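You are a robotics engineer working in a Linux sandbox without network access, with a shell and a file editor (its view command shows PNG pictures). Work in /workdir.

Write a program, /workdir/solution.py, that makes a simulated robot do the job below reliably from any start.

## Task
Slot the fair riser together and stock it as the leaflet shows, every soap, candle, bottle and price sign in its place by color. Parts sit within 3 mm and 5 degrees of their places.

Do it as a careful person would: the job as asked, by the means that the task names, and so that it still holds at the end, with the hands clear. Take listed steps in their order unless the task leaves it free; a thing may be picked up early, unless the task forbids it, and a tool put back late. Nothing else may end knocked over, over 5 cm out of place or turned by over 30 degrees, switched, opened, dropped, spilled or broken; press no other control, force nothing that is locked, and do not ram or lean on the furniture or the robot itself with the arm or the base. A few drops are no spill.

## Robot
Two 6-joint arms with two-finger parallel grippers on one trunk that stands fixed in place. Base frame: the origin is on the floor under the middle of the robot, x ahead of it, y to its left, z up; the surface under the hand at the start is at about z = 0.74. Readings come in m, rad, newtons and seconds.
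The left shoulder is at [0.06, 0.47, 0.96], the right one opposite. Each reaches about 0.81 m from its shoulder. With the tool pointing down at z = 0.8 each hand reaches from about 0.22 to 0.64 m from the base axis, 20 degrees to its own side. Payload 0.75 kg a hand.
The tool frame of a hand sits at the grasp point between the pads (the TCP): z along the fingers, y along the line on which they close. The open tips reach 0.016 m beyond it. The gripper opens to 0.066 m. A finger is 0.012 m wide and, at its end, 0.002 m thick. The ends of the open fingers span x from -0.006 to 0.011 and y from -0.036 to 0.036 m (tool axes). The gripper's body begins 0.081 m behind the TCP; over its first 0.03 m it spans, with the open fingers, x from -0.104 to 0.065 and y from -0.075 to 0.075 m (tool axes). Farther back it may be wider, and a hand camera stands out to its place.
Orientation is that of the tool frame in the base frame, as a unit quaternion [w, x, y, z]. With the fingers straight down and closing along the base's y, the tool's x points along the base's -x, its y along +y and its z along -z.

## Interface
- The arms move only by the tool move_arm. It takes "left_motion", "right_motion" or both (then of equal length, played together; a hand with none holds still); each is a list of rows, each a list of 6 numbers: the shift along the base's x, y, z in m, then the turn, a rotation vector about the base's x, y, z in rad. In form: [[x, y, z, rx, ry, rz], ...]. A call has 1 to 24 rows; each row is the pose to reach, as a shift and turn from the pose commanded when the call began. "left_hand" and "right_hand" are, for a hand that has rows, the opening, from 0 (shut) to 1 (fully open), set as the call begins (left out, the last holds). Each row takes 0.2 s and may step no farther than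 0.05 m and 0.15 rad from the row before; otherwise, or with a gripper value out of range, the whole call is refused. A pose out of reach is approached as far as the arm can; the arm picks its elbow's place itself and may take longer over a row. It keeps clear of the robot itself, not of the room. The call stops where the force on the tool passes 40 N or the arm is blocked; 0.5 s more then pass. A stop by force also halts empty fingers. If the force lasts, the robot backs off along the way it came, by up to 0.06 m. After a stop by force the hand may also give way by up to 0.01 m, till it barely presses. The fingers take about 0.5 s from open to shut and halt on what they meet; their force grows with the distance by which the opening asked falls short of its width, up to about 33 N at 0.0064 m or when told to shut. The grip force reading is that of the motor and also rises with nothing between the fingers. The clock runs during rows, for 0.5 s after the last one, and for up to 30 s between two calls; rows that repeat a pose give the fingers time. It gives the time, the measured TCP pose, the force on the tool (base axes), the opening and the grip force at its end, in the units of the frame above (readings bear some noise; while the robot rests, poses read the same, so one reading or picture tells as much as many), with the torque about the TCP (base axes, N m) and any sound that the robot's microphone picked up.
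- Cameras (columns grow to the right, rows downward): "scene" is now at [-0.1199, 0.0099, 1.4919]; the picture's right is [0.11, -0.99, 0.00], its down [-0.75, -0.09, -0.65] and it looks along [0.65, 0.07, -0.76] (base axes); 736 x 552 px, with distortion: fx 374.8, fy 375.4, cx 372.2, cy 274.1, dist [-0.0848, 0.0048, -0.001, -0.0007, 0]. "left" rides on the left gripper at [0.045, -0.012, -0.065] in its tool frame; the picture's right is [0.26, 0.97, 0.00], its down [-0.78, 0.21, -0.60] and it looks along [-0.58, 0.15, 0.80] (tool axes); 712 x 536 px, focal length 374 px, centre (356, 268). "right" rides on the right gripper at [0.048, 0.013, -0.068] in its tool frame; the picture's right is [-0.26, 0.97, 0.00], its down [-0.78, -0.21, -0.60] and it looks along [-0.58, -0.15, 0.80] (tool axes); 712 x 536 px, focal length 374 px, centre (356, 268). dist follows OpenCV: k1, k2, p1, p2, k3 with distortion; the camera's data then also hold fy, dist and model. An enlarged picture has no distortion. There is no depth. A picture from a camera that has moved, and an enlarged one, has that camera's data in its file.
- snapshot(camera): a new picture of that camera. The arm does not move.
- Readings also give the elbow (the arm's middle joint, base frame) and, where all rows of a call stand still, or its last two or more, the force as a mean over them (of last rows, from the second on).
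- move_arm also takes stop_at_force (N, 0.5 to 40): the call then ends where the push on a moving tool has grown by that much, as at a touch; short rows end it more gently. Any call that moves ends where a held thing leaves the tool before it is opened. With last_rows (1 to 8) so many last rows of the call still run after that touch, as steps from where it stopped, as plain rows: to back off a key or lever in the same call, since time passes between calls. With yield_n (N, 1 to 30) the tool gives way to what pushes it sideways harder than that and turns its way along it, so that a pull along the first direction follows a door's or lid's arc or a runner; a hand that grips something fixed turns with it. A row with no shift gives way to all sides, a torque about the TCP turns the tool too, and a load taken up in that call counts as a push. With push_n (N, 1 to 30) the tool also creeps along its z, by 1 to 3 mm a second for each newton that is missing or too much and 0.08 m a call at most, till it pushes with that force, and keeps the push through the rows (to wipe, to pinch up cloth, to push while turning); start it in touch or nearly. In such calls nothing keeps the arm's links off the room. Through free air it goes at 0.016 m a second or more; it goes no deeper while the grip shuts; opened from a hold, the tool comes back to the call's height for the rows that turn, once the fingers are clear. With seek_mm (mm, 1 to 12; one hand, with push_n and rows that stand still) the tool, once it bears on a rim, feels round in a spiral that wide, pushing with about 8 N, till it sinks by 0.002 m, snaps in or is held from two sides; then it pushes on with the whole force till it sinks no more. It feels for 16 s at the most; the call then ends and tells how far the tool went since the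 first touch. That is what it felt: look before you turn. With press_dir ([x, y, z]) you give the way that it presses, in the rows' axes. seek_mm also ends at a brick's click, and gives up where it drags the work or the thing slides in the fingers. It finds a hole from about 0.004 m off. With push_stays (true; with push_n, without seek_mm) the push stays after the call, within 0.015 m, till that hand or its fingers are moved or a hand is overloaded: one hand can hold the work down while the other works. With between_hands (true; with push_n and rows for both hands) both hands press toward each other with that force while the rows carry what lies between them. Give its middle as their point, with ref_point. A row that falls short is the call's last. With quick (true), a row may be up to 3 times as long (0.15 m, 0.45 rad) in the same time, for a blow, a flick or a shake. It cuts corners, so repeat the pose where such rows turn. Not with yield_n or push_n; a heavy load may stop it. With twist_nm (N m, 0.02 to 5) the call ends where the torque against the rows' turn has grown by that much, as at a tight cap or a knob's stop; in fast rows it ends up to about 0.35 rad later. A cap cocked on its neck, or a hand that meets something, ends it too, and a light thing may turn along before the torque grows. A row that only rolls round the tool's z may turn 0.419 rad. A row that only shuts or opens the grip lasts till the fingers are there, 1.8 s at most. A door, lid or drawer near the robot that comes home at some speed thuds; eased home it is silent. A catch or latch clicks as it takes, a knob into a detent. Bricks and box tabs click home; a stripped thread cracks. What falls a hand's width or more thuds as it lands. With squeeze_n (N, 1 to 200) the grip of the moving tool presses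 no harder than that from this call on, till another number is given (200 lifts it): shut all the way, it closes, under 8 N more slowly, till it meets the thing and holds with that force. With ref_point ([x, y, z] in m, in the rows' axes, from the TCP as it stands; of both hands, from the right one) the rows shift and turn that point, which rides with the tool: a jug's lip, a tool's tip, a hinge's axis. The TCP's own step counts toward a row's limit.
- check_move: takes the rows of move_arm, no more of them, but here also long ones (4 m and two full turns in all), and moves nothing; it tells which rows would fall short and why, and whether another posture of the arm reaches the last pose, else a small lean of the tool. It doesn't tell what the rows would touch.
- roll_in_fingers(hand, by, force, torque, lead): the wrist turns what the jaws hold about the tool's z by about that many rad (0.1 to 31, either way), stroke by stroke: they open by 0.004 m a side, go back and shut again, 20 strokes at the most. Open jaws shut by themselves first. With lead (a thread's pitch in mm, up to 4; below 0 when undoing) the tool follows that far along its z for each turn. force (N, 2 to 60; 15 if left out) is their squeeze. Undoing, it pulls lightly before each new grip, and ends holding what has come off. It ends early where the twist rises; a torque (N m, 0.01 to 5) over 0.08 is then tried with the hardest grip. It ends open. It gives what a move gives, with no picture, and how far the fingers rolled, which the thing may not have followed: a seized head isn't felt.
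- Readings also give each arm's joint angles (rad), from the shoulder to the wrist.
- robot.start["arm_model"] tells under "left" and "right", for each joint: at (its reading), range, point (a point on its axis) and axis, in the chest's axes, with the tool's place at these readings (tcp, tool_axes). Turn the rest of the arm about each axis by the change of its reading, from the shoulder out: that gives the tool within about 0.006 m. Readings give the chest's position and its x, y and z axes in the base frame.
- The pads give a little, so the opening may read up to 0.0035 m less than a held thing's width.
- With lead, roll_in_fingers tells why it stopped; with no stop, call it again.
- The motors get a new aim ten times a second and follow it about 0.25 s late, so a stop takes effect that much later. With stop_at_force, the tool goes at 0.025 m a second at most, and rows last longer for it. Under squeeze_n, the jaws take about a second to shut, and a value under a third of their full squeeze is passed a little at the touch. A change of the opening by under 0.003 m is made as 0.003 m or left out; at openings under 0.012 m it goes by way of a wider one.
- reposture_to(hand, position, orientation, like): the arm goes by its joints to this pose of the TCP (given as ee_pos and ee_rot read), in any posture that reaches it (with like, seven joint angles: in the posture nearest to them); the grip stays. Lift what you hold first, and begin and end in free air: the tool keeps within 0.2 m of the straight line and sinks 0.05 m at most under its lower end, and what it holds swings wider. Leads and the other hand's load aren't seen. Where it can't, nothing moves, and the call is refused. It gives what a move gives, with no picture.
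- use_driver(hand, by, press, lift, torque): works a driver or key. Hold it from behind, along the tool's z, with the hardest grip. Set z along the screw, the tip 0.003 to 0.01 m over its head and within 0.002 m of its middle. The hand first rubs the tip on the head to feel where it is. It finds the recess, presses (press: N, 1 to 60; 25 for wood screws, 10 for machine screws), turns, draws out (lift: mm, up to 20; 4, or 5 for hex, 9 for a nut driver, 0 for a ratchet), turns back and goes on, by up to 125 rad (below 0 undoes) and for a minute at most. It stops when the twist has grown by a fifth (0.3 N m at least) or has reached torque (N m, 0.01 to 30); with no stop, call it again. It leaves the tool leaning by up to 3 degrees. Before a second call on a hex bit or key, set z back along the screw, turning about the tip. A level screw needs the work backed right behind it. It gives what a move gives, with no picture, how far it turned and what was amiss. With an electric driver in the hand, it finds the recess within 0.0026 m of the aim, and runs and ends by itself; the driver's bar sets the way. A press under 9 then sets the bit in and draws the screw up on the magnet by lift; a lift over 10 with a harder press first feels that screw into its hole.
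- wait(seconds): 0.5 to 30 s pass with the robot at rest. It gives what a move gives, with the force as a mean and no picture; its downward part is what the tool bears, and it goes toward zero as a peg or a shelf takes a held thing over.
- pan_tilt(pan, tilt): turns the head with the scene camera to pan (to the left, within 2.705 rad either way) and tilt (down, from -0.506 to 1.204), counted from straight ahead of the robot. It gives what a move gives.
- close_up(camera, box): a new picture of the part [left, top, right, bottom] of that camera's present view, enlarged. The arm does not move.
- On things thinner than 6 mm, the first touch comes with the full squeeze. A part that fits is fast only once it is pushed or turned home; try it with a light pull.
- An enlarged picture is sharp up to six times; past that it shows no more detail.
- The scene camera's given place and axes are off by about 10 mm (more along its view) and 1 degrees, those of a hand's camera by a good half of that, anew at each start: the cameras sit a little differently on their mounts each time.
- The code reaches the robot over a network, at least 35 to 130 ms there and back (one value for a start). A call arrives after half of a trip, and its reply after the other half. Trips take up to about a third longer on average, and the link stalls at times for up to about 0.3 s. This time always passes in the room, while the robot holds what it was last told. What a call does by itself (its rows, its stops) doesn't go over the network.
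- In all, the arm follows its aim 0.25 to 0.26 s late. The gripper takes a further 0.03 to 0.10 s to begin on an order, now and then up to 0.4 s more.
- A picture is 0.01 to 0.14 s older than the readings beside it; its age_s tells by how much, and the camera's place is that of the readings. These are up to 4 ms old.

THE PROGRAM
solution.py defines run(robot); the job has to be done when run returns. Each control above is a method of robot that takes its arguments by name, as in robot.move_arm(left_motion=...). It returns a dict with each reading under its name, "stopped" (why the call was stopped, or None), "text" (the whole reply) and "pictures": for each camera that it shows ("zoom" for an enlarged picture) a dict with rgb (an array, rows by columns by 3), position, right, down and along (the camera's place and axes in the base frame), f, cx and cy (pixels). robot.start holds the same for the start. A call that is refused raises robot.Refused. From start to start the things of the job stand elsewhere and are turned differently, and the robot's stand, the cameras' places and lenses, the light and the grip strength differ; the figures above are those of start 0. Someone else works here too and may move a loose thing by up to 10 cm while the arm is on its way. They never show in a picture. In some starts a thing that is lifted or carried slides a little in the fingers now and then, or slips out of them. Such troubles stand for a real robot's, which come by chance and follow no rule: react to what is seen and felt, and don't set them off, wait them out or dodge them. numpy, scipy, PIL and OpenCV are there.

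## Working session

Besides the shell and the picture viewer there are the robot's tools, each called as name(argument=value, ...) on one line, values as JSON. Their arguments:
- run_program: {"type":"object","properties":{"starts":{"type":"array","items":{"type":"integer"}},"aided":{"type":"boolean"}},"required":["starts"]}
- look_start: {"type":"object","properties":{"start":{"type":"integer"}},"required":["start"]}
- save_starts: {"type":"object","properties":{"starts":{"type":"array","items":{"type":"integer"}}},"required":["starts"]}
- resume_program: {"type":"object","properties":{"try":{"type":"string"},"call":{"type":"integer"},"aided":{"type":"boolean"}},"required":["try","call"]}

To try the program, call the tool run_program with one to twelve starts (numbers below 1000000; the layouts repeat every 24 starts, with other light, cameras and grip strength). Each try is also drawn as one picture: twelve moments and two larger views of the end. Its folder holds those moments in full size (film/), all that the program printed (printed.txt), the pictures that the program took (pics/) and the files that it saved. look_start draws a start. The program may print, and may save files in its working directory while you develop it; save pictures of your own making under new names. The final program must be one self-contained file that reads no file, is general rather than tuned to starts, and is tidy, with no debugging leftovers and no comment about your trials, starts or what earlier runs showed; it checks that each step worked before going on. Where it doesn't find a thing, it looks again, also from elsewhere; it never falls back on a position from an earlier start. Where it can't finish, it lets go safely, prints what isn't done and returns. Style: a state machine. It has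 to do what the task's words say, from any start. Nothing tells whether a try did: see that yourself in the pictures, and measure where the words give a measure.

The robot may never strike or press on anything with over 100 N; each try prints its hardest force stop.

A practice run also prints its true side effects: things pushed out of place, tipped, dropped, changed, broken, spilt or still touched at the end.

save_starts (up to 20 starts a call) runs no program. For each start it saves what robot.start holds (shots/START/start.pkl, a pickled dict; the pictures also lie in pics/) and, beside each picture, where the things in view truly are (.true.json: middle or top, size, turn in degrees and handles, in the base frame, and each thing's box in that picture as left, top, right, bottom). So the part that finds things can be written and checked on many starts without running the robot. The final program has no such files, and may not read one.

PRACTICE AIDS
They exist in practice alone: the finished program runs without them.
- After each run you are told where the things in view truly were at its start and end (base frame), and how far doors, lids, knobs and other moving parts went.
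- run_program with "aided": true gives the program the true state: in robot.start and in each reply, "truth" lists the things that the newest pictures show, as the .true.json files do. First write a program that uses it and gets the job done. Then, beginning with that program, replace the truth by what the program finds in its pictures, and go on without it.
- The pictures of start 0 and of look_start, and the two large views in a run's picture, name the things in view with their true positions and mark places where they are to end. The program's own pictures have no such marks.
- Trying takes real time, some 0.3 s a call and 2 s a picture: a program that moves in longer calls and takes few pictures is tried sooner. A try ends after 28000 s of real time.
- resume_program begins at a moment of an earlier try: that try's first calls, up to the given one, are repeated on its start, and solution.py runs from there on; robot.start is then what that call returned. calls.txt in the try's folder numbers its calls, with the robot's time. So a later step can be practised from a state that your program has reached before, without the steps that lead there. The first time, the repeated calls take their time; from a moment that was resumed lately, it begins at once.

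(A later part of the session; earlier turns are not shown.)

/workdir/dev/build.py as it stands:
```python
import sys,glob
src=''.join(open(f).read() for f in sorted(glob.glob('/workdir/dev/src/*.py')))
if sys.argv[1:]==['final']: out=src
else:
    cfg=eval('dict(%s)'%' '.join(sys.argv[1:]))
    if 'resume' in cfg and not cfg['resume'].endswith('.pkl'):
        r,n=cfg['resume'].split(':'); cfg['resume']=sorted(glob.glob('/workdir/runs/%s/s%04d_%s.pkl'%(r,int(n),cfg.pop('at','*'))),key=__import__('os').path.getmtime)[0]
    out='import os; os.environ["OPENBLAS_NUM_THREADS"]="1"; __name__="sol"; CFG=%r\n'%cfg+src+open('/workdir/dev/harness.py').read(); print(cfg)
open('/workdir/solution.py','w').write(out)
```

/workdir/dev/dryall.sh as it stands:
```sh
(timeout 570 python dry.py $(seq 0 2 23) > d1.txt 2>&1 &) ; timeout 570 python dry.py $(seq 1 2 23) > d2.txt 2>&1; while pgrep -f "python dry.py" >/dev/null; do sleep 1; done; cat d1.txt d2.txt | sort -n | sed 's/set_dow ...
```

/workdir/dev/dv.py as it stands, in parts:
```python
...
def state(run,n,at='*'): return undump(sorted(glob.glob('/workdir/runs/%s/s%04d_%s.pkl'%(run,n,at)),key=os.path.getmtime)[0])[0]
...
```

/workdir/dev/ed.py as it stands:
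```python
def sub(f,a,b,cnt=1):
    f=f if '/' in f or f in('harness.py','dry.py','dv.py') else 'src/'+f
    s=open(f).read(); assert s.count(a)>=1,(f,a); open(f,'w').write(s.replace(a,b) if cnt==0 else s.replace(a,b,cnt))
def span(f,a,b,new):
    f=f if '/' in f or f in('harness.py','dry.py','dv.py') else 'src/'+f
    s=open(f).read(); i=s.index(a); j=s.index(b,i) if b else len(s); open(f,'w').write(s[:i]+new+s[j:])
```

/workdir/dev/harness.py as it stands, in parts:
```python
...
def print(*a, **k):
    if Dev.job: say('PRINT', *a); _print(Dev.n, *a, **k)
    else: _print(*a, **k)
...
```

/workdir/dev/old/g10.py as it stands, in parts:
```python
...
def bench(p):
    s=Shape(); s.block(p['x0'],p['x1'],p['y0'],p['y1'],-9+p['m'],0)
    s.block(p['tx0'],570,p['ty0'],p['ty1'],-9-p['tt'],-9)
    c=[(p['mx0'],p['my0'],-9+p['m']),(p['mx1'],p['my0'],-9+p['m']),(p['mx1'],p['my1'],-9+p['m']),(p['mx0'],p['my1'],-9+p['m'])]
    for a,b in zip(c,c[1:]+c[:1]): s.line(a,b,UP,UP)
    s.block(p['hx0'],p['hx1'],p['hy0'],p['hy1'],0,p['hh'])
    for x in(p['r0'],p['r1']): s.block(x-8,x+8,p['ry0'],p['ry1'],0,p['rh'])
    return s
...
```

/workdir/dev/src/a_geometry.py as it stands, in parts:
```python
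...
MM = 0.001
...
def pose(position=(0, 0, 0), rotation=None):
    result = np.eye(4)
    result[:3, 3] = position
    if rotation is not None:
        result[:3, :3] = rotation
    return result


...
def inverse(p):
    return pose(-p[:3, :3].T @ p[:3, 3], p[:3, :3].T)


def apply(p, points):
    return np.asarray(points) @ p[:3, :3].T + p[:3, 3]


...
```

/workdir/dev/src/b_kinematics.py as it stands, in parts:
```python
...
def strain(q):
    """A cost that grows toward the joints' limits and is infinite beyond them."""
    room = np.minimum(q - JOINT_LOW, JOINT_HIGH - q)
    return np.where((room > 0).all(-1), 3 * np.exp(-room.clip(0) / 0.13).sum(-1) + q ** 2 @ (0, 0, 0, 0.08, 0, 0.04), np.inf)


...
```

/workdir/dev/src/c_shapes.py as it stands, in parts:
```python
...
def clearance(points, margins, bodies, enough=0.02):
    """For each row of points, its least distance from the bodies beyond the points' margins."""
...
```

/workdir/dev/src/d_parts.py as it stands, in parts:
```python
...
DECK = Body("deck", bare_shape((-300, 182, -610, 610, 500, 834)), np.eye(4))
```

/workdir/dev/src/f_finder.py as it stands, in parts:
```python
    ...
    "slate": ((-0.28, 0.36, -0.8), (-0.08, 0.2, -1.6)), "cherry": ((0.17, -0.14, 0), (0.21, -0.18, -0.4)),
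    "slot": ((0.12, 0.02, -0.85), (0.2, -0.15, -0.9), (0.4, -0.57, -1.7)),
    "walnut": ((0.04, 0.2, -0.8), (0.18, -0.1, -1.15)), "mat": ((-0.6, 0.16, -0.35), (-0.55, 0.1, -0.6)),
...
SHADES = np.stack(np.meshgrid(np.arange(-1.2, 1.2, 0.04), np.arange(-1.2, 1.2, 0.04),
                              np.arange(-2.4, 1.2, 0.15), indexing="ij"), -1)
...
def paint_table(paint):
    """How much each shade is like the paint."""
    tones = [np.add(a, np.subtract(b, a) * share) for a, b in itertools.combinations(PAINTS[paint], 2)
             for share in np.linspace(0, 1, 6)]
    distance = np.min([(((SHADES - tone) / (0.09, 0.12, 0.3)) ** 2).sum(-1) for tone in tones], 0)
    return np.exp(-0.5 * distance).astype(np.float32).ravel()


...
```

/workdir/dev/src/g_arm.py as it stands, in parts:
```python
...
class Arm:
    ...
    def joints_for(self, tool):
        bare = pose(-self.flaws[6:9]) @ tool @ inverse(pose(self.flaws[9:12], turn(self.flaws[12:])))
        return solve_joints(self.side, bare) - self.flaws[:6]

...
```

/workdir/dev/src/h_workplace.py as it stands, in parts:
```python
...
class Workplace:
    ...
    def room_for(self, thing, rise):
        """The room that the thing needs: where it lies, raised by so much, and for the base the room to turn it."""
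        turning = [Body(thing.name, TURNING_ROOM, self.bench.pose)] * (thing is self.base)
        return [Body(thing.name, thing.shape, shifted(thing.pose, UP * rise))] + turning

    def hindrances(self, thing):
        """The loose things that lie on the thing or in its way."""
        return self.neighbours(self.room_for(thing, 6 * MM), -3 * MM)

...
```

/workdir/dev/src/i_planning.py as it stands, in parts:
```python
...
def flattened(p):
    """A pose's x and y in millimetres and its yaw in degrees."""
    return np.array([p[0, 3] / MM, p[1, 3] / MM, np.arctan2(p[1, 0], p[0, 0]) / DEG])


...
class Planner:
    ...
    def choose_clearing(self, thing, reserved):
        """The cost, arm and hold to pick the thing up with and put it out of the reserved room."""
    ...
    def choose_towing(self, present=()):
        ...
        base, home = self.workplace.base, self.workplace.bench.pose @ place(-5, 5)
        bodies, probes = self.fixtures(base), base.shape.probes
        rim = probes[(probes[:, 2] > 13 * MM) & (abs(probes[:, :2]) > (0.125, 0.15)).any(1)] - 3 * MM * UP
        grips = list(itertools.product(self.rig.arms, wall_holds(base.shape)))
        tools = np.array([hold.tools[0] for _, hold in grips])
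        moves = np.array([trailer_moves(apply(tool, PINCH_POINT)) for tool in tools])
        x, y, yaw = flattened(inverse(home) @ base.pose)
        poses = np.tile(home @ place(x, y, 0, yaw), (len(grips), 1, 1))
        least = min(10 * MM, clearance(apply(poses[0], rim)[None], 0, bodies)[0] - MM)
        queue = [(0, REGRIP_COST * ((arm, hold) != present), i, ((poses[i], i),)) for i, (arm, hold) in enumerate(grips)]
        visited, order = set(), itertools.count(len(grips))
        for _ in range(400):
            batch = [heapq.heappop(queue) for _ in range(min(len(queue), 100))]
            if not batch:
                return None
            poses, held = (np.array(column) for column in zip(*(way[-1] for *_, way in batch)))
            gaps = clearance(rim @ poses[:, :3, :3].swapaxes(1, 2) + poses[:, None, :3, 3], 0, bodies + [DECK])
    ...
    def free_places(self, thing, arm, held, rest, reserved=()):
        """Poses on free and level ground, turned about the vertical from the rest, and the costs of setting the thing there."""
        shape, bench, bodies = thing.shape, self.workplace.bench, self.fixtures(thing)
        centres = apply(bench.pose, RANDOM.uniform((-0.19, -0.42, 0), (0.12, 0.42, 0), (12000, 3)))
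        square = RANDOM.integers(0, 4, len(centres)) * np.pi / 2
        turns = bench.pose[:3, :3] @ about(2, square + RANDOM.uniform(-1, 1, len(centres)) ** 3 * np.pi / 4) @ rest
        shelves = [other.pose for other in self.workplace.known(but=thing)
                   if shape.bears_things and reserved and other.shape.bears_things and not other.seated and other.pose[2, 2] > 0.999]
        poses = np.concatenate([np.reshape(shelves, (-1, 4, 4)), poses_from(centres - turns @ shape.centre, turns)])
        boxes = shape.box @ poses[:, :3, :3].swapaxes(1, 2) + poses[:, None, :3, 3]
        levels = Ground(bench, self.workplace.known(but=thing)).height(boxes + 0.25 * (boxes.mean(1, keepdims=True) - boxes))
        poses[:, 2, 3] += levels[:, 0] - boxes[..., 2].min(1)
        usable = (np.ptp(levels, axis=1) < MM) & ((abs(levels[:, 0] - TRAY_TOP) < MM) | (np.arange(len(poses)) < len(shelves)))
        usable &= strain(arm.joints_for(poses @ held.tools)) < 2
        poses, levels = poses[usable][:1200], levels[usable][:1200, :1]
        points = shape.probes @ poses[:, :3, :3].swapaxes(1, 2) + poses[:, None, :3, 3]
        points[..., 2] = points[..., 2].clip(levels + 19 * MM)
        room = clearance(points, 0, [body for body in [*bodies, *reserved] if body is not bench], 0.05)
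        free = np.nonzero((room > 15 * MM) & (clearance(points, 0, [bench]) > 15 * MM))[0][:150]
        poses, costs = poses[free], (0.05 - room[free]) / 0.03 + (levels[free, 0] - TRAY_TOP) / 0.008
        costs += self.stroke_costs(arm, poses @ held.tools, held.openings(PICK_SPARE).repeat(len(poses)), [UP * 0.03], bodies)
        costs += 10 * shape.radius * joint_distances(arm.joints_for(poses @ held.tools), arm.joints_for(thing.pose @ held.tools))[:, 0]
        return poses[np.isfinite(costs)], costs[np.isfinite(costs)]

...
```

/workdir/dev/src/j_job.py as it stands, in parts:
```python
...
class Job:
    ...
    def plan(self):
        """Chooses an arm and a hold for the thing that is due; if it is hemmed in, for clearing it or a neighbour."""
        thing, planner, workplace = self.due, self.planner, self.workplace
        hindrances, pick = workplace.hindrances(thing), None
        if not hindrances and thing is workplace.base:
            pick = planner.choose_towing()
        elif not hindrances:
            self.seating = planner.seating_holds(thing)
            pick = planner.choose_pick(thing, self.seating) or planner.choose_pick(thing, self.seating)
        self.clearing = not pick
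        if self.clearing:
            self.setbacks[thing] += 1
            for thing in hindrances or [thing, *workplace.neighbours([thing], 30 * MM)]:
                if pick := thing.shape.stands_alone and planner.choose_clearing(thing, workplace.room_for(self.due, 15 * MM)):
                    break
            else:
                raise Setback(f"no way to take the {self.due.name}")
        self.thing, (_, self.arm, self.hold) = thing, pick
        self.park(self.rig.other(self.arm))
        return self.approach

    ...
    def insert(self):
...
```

View /workdir/v/a.png

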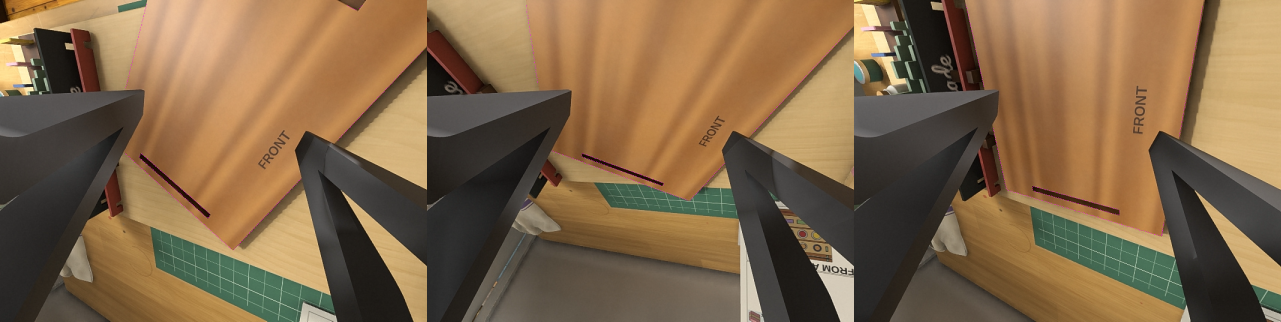

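```bash
cd /workdir/dev; python - <<'E'
from ed import *
sub('f_finder.py','"slot": ((0.12, 0.02, -0.85), (0.2, -0.15, -0.9), (0.4, -0.57, -1.7)),','"slot": ((0.12, 0.02, -0.85), (0.2, -0.15, -0.9), (0.4, -0.57, -1.7), (0.55, -0.8, -2.3)),')
sub('f_finder.py','''    """How much each shade is like the paint."""''','''    """How much each shade is like the paint; in the dark, hue tells little."""''')
sub('f_finder.py','''    distance = np.min([(((SHADES - tone) / (0.09, 0.12, 0.3)) ** 2).sum(-1) for tone in tones], 0)''',
'''    spread = np.array([0.09, 0.12, 0.3]) + (-1.7 - SHADES[..., 2:]).clip(0) * (0.3, 0.5, 0)
    distance = np.min([(((SHADES - tone) / spread) ** 2).sum(-1) for tone in tones], 0)''')
sub('i_planning.py',"clearance(apply(poses[0], rim)[None], 0, bodies)[0] - MM)","clearance(apply(poses[0], rim)[None], 0, bodies + [DECK])[0] - MM)")
E
python tmp.py 2>&1 | grep -vE "^030" | cut -c1-200; python - <<'E'
import sys; sys.path.insert(0,'/workdir/dev')
from dv import *
for n,at in ((245,'plan'),(258,'review'),(265,'plan'),(278,'review'),(285,'plan'),(299,'review'),(305,'plan')):
    w=state('030_start7',n,at).workplace
    print(n,[(t.name[:4],flattened(inverse(w.bench.pose)@t.pose).round().tolist(),round(t.pose[2,3]*1e3)) for t in w.things[3:6] if t.pose is not None])
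E
```

```text
136 [ -92.   25. -121.] pm (np.float64(0.7237293048860008), np.float64(0.6812977099236641)) 0.5516122316031408
   cherry 113 300 [[0.08, -0.16, -0.3], [0.16, -0.08, -0.15], [0.2, 0.08, 0.15]] 0.623104
   slot 12 24 [[0.48, -0.96, -2.4], [0.52, -0.82, -2.25], [0.61, -0.75, -2.1]] 0.8406047
189 [ -42.   41. -121.] pm (np.float64(0.8297315399298292), np.float64(0.6843677291366361)) 0.6257536879288195
   cherry 114 300 [[0.16, -0.2, -0.3], [0.16, -0.16, -0.15], [0.2, -0.08, -0.0]] 0.869241
   slot 12 24 [[0.56, -1.13, -2.4], [0.66, -0.88, -2.4], [0.73, -0.84, -2.25]] 0.79201794
219 [-58. -35. -88.] pm (np.float64(0.7888487371732367), np.float64(0.6846373674364961)) 0.6066688167871158
   cherry 118 300 [[0.12, -0.16, -0.6], [0.18, -0.12, -0.3], [0.22, 0.0, -0.15]] 0.6948059
   slot 12 24 [[0.31, -0.52, -1.65], [0.32, -0.44, -1.5], [0.36, -0.4, -1.45]] 0.89854926
1172 ([array([[ 0.69,  0.73, -0.  ,  0.39],
       [-0.73,  0.69,  0.  ,  0.21],
       [ 0.  ,  0.  ,  1.  ,  0.75],
       [ 0.  ,  0.  ,  0.  ,  1.  ]]), array([[ 0.75,  0.66, -0.  ,  0.4 ],
       [-0.66,  0.75,  0.  ,  0.2 ],
       [ 0.  , -0.  ,  1.  ,  0.75],
       [ 0.  ,  0.  ,  0.  ,  1.  ]]), array([[ 0.8 ,  0.59, -0.  ,  0.41],
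       [-0.59,  0.8 ,  0.  ,  0.19],
       [ 0.  , -0.  ,  1.  ,  0.75],
       [ 0.  ,  0.  ,  0.  ,  1.  ]]), array([[ 0.85,  0.52, -0.  ,  0.42],
       [-0.52,  0.85,  0.  ,  0.19],
       [ 0.  , -0.  ,  1.  ,  0.75],
       [ 0.  ,  0.  ,  0.  ,  1.  ]]), array([[ 0.85,  0.52, -0.  ,  0.43],
       [-0.52,  0.85,  0.  ,  0.2 ],
       [ 0.  , -0.  ,  1.  ,  0.75],
       [ 0.  ,  0.  ,  0.  ,  1.  ]]), array([[ 0.9 ,  0.45, -0.  ,  0.44],
       [-0.45,  0.9 ,  0.  ,  0.19],
       [ 0.  , -0.  ,  1.  ,  0.75],
       [ 0.  ,  0.  ,  0.  ,  1.  ]]), array([[ 0.93,  0.37, -0.  ,  0.45],
       [-0.37,  0.93,  0.  ,  0.18],
       [ 0.  , -0.  ,  1.  ,  0.75],
       [ 0.  ,  0.  ,  0.  ,  1.  ]]), array([[ 0.96,  0.28, -0.  ,  0.46],
       [-0.28,  0.96,  0.  ,  0.18],
       [ 0.  , -0.  ,  1.  ,  0.75],
       [ 0.  ,  0.  ,  0.  ,  1.  ]]), array([[ 0.98,  0.2 , -0.  ,  0.47],
       [-0.2 ,  0.98,  0.  ,  0.18],
       [ 0.  , -0.  ,  1.  ,  0.75],
       [ 0.  ,  0.  ,  0.  ,  1.  ]])], <sol.Arm object at 0x7fb465a57460>, <sol.Holds object at 0x7fb465a27110>)
1760 ([array([[ 0.62,  0.79, -0.  ,  0.39],
       [-0.79,  0.62,  0.  ,  0.26],
       [ 0.  ,  0.  ,  1.  ,  0.75],
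       [ 0.  ,  0.  ,  0.  ,  1.  ]]), array([[ 0.68,  0.73, -0.  ,  0.4 ],
       [-0.73,  0.68,  0.  ,  0.25],
       [ 0.  ,  0.  ,  1.  ,  0.75],
       [ 0.  ,  0.  ,  0.  ,  1.  ]]), array([[ 0.68,  0.73, -0.  ,  0.41],
       [-0.73,  0.68,  0.  ,  0.26],
       [ 0.  ,  0.  ,  1.  ,  0.75],
       [ 0.  ,  0.  ,  0.  ,  1.  ]]), array([[ 0.74,  0.67, -0.  ,  0.42],
       [-0.67,  0.74,  0.  ,  0.26],
       [ 0.  ,  0.  ,  1.  ,  0.75],
       [ 0.  ,  0.  ,  0.  ,  1.  ]]), array([[ 0.8 ,  0.6 , -0.  ,  0.43],
       [-0.6 ,  0.8 ,  0.  ,  0.25],
       [ 0.  ,  0.  ,  1.  ,  0.75],
       [ 0.  ,  0.  ,  0.  ,  1.  ]]), array([[ 0.85,  0.53, -0.  ,  0.44],
       [-0.53,  0.85,  0.  ,  0.25],
       [ 0.  ,  0.  ,  1.  ,  0.75],
       [ 0.  ,  0.  ,  0.  ,  1.  ]]), array([[ 0.85,  0.53, -0.  ,  0.44],
       [-0.53,  0.85,  0.  ,  0.26],
       [ 0.  ,  0.  ,  1.  ,  0.75],
       [ 0.  ,  0.  ,  0.  ,  1.  ]]), array([[ 0.89,  0.45, -0.  ,  0.46],
       [-0.45,  0.89,  0.  ,  0.26],
       [ 0.  , -0.  ,  1.  ,  0.75],
       [ 0.  ,  0.  ,  0.  ,  1.  ]]), array([[ 0.93,  0.37, -0.  ,  0.47],
       [-0.37,  0.93,  0.  ,  0.26],
       [ 0.  , -0.  ,  1.  ,  0.75],
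       [ 0.  ,  0.  ,  0.  ,  1.  ]])], <sol.Arm object at 0x7fb46567fa50>, <sol.Holds object at 0x7fb465070050>)
245 [('soap', [-35.0, 299.0, -0.0], 749), ('cand', [18.0, 472.0, -44.0], 747), ('bott', [-35.0, 298.0, 0.0], 760)]
258 [('soap', [-35.0, 299.0, 0.0], 749), ('cand', [18.0, 472.0, -44.0], 747), ('bott', [-35.0, 299.0, 0.0], 761)]
265 [('soap', [-35.0, 299.0, 0.0], 749), ('cand', [18.0, 472.0, -44.0], 747), ('bott', [-33.0, 298.0, 0.0], 761)]
278 [('soap', [-35.0, 298.0, 0.0], 749), ('cand', [18.0, 472.0, -44.0], 747), ('bott', [-35.0, 298.0, 0.0], 762)]
285 [('soap', [-35.0, 298.0, 0.0], 749), ('cand', [18.0, 472.0, -44.0], 747), ('bott', [-37.0, 298.0, 0.0], 762)]
299 [('soap', [-36.0, 299.0, 0.0], 773), ('cand', [19.0, 472.0, -44.0], 747), ('bott', [-36.0, 299.0, 0.0], 761)]
305 [('cand', [18.0, 472.0, -44.0], 747), ('bott', [-36.0, 299.0, 0.0], 761)]
```

```bash
cd /workdir/dev; python - <<'E'
from ed import *
sub('j_job.py','''                if pick := thing.shape.stands_alone and planner.choose_clearing(thing, workplace.room_for(self.due, 15 * MM)):
                    break
''','''                movable = thing.shape.stands_alone and not workplace.hindrances(thing)
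                if pick := movable and planner.choose_clearing(thing, workplace.room_for(self.due, 15 * MM)):
                    break
''')
sub('i_planning.py','''        usable &= strain(arm.joints_for(poses @ held.tools)) < 2
''','''        usable &= np.linalg.norm((poses - thing.pose)[:, :2, 3], axis=1) >= (0.03 if reserved else 0)
        usable &= strain(arm.joints_for(poses @ held.tools)) < 2
''')
E
bash dryall.sh | cut -c1-330
```

```text
0 1294 lesi R L 1 risi R 1 sosh L 0 cash L 1 bosh L s L 2 he R L 1 ra R 4 blbo R s L 0 whbo R s L 0 orbo R 1 yeca R s L 0 reca R 2 |teca R 1 piso L 0 grso L 1 puso L 1 blsi R 2 yesi R 1 pisi R 0
1 1384 lesi R L 0 risi R 2 sosh L 0 cash L 0 bosh L R L 4 he R L 1 ra R 4 blbo R s L 0 whbo R s L 0 orbo R s L 0 yeca R s L 0 reca R s L 0 |teca R s L 1 piso L 0 grso L 1 puso L 1 blsi R L 2 yesi R 4 pisi R 2
2 1414 lesi R L 1 risi R 3 sosh L 0 cash L 0 bosh L 1 he L 1 ra L 2 blbo R s L 0 whbo R s L 0 orbo R s L 0 yeca R s L 0 reca R s L 0 |teca R s L 0 piso L 0 grso L 1 puso L 1 blsi R L 1 yesi R L 1 pisi R 2
3 1686 lesi L 2 risi R L 3 sosh L 0 cash L 0 bosh L 1 he L 1 ra L 2 blbo R s L 0 whbo R s L 0 orbo R s L 0 yeca R s L 0 reca R s L 0 |teca R s L 0 piso L 0 grso L 1 puso L 1 blsi R L 1 yesi L R 2 pisi R 2
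4 1387 lesi R L 1 risi R 1 sosh L 0 cash L 1 bosh L R L 2 he R L 1 ra R 5 blbo R s L 0 whbo R s L 0 orbo R 1 yeca R s L 0 reca R 2 |teca R 1 piso L 0 grso L 1 puso L 1 blsi R 2 yesi R 1 pisi R 0
5 1288 lesi R L 0 risi R 1 sosh L 0 cash L 0 bosh L 0 he L 0 ra L 2 blbo R s L 0 whbo R s L 0 orbo R 1 yeca R s L 0 reca R 3 |teca R 1 piso L 1 grso L 1 puso L 1 blsi R L 1 yesi R 1 pisi R 0
6 1294 lesi R L 0 risi R 0 sosh L 0 cash L 0 bosh L 1 he R L 0 ra R 2 blbo R s L 0 whbo R 1 orbo R 0 yeca R 2 reca R 1 |teca R 0 piso L 0 grso L 1 puso R 1 blsi R 0 yesi R 0 pisi R 0
7 2360 bosh L P s piso L P s grso L P s puso L P s ba Lttttttt Lttttt Ltttt Ltttt Lttt Ltt lesi L 3 risi R L 2 bosh L P s sosh L 0 cash L 0 bosh L s L 1 he L 1 ra L R L 2 blbo R s L 0 whbo R s L 0 orbo R s L 0 yeca R s L 0 reca R s L 0 |teca R s L 0 piso L 1 grso L 0 puso L 1 blsi R L 1 yesi R L 1 pisi R 2
8 1278 lesi R L 1 risi R 0 sosh L 0 cash L 0 bosh L 0 he R L 0 ra R 2 blbo R s L 0 whbo R s L 0 orbo R 0 yeca R s L 0 reca R 1 |teca R 1 piso L 0 grso L 1 puso L 1 blsi R 1 yesi R 0 pisi R 0
9 1269 lesi L 1 risi L 0 sosh L 0 cash L 0 bosh L 0 he L 1 ra L 2 blbo R s L 0 whbo L 0 orbo R s L 0 yeca R s L 0 reca R s L 0 |teca R s L 0 piso L 1 grso L 1 puso L 1 blsi R L 1 yesi L 0 pisi L 0
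10 1352 lesi R L 1 risi R 1 sosh L 0 cash L 0 bosh L 0 he L 0 ra L 2 blbo R s L 0 whbo R s L 0 orbo R 1 yeca R s L 0 reca R 3 |teca R 1 piso L 0 grso L 1 puso L 1 blsi R L 1 yesi R 1 pisi R 1
11 1270 lesi L 2 risi R 2 sosh L 0 cash L 0 bosh L 0 he L 0 ra L 2 blbo R s L 0 whbo L 0 orbo R 4 yeca R s L 0 reca R s L 0 |teca R 3 piso L 0 grso L 1 puso L 1 blsi R L 1 yesi R 2 pisi R 1
12 1392 lesi L 2 risi R L 0 sosh L 0 cash L 0 bosh L 1 he L 1 ra L 2 blbo R s L 0 whbo R s L 0 orbo R s L 0 yeca R s L 0 reca R s L 0 |teca R s L 0 piso L 0 grso L 1 puso L 1 blsi R L 1 yesi R L 1 pisi R 2
13 1493 lesi L 2 risi R L 0 sosh L 0 cash L 0 bosh L R L 0 he L 1 ra L 2 blbo R s L 0 whbo R s L 0 orbo R s L 0 yeca R s L 0 reca R s L 0 |teca R s L 0 piso L 0 grso L 1 puso L 1 blsi R L 1 yesi R L 1 pisi R 2
14 1323 lesi R L 1 risi R 1 sosh L 0 cash L 0 bosh L 1 he L 0 ra L 2 blbo R s L 0 whbo R s L 0 orbo R 2 yeca R s L 0 reca R s L 0 |teca R 1 piso L 0 grso L 1 puso L 1 blsi R L 1 yesi R 1 pisi R 1
15 1400 lesi R L 0 risi R 1 sosh L 0 cash L 0 bosh L 1 he R L 1 ra R L 2 blbo R s L 0 whbo R s L 0 orbo R 4 yeca R s L 0 reca R s L 0 |teca R 2 piso L 0 grso L 1 puso L 1 blsi R L 1 yesi R 2 pisi R 1
16 1264 lesi R L 0 risi R 1 sosh L 0 cash L 0 bosh L s L 1 he L 0 ra L 2 blbo R s L 0 whbo R s L 0 orbo R 2 yeca R s L 0 reca R s L 0 |teca R 1 piso L 1 grso L 1 puso L 1 blsi R L 1 yesi R 1 pisi R 1
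17 1288 lesi R L 0 risi R 0 sosh L 0 cash L P s L 1 bosh L 2 he R L 0 ra R 2 blbo R s L 0 whbo R 1 orbo R 0 yeca R 2 reca R 1 |teca R 0 piso L 0 grso L 1 puso R 0 blsi R 0 yesi R 0 pisi R 0
18 1348 lesi R L 1 risi R 1 sosh L 0 cash L 0 bosh L 1 he L 0 ra L 2 blbo R s L 0 whbo R s L 0 orbo R 1 yeca R s L 0 reca R 3 |teca R 1 piso L 0 grso L 1 puso L 1 blsi R L 1 yesi R 1 pisi R 0
19 1148 lesi R L 0 risi R 1 sosh L 0 cash L 0 bosh L 0 he L 0 ra L 2 blbo R s L 0 whbo R s L 0 orbo R 1 yeca R s L 0 reca R 3 |teca R 1 piso L 0 grso L 1 puso L 1 blsi R L 1 yesi R 1 pisi R 1
20 1279 lesi L 2 risi R L 4 sosh L 0 cash L 0 bosh L 0 he L 1 ra L 2 blbo R s L 0 whbo R s L 0 orbo R s L 0 yeca R s L 0 reca R s L 0 |teca R s L 0 piso L 1 grso L 1 puso L 1 blsi R L 1 yesi R L 1 pisi R 2
21 1255 lesi R L 0 risi R 0 sosh L 0 cash L 0 bosh L 0 he R L 1 ra R 2 blbo R s L 0 whbo R s L 0 orbo R 0 yeca R s L 0 reca R 1 |teca R 1 piso L 0 grso L 1 puso L 1 blsi R 1 yesi R 0 pisi R 0
22 2056 bosh L P s piso L P s grso L P s puso L P s ba Ltttttt Lttttt Lttt Ltt Ltt lesi R L 0 risi R 1 bosh L P s sosh L 0 cash L 0 bosh L 0 he L 0 ra R 3 blbo R s L 0 whbo R s L 0 orbo R 1 yeca R s L 0 reca R 3 |teca R 1 piso L 0 grso L 0 puso L 1 blsi R L 1 yesi R 1 pisi R 1
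23 1286 lesi R L 1 risi R 1 sosh L 0 cash L 0 bosh L 0 he L 0 ra L 2 blbo R s L 0 whbo R s L 0 orbo R 1 yeca R s L 0 reca R 3 |teca R 1 piso L 0 grso L 0 puso L 1 blsi R L 1 yesi R 1 pisi R 1
```

```bash
cd /workdir/dev; python build.py "moves=1, fits=1, most=24"; df -h /workdir | tail -1
```

```text
{'moves': 1, 'fits': 1, 'most': 24}
/dev/vda        252G  8.2G   74G  11% /
```

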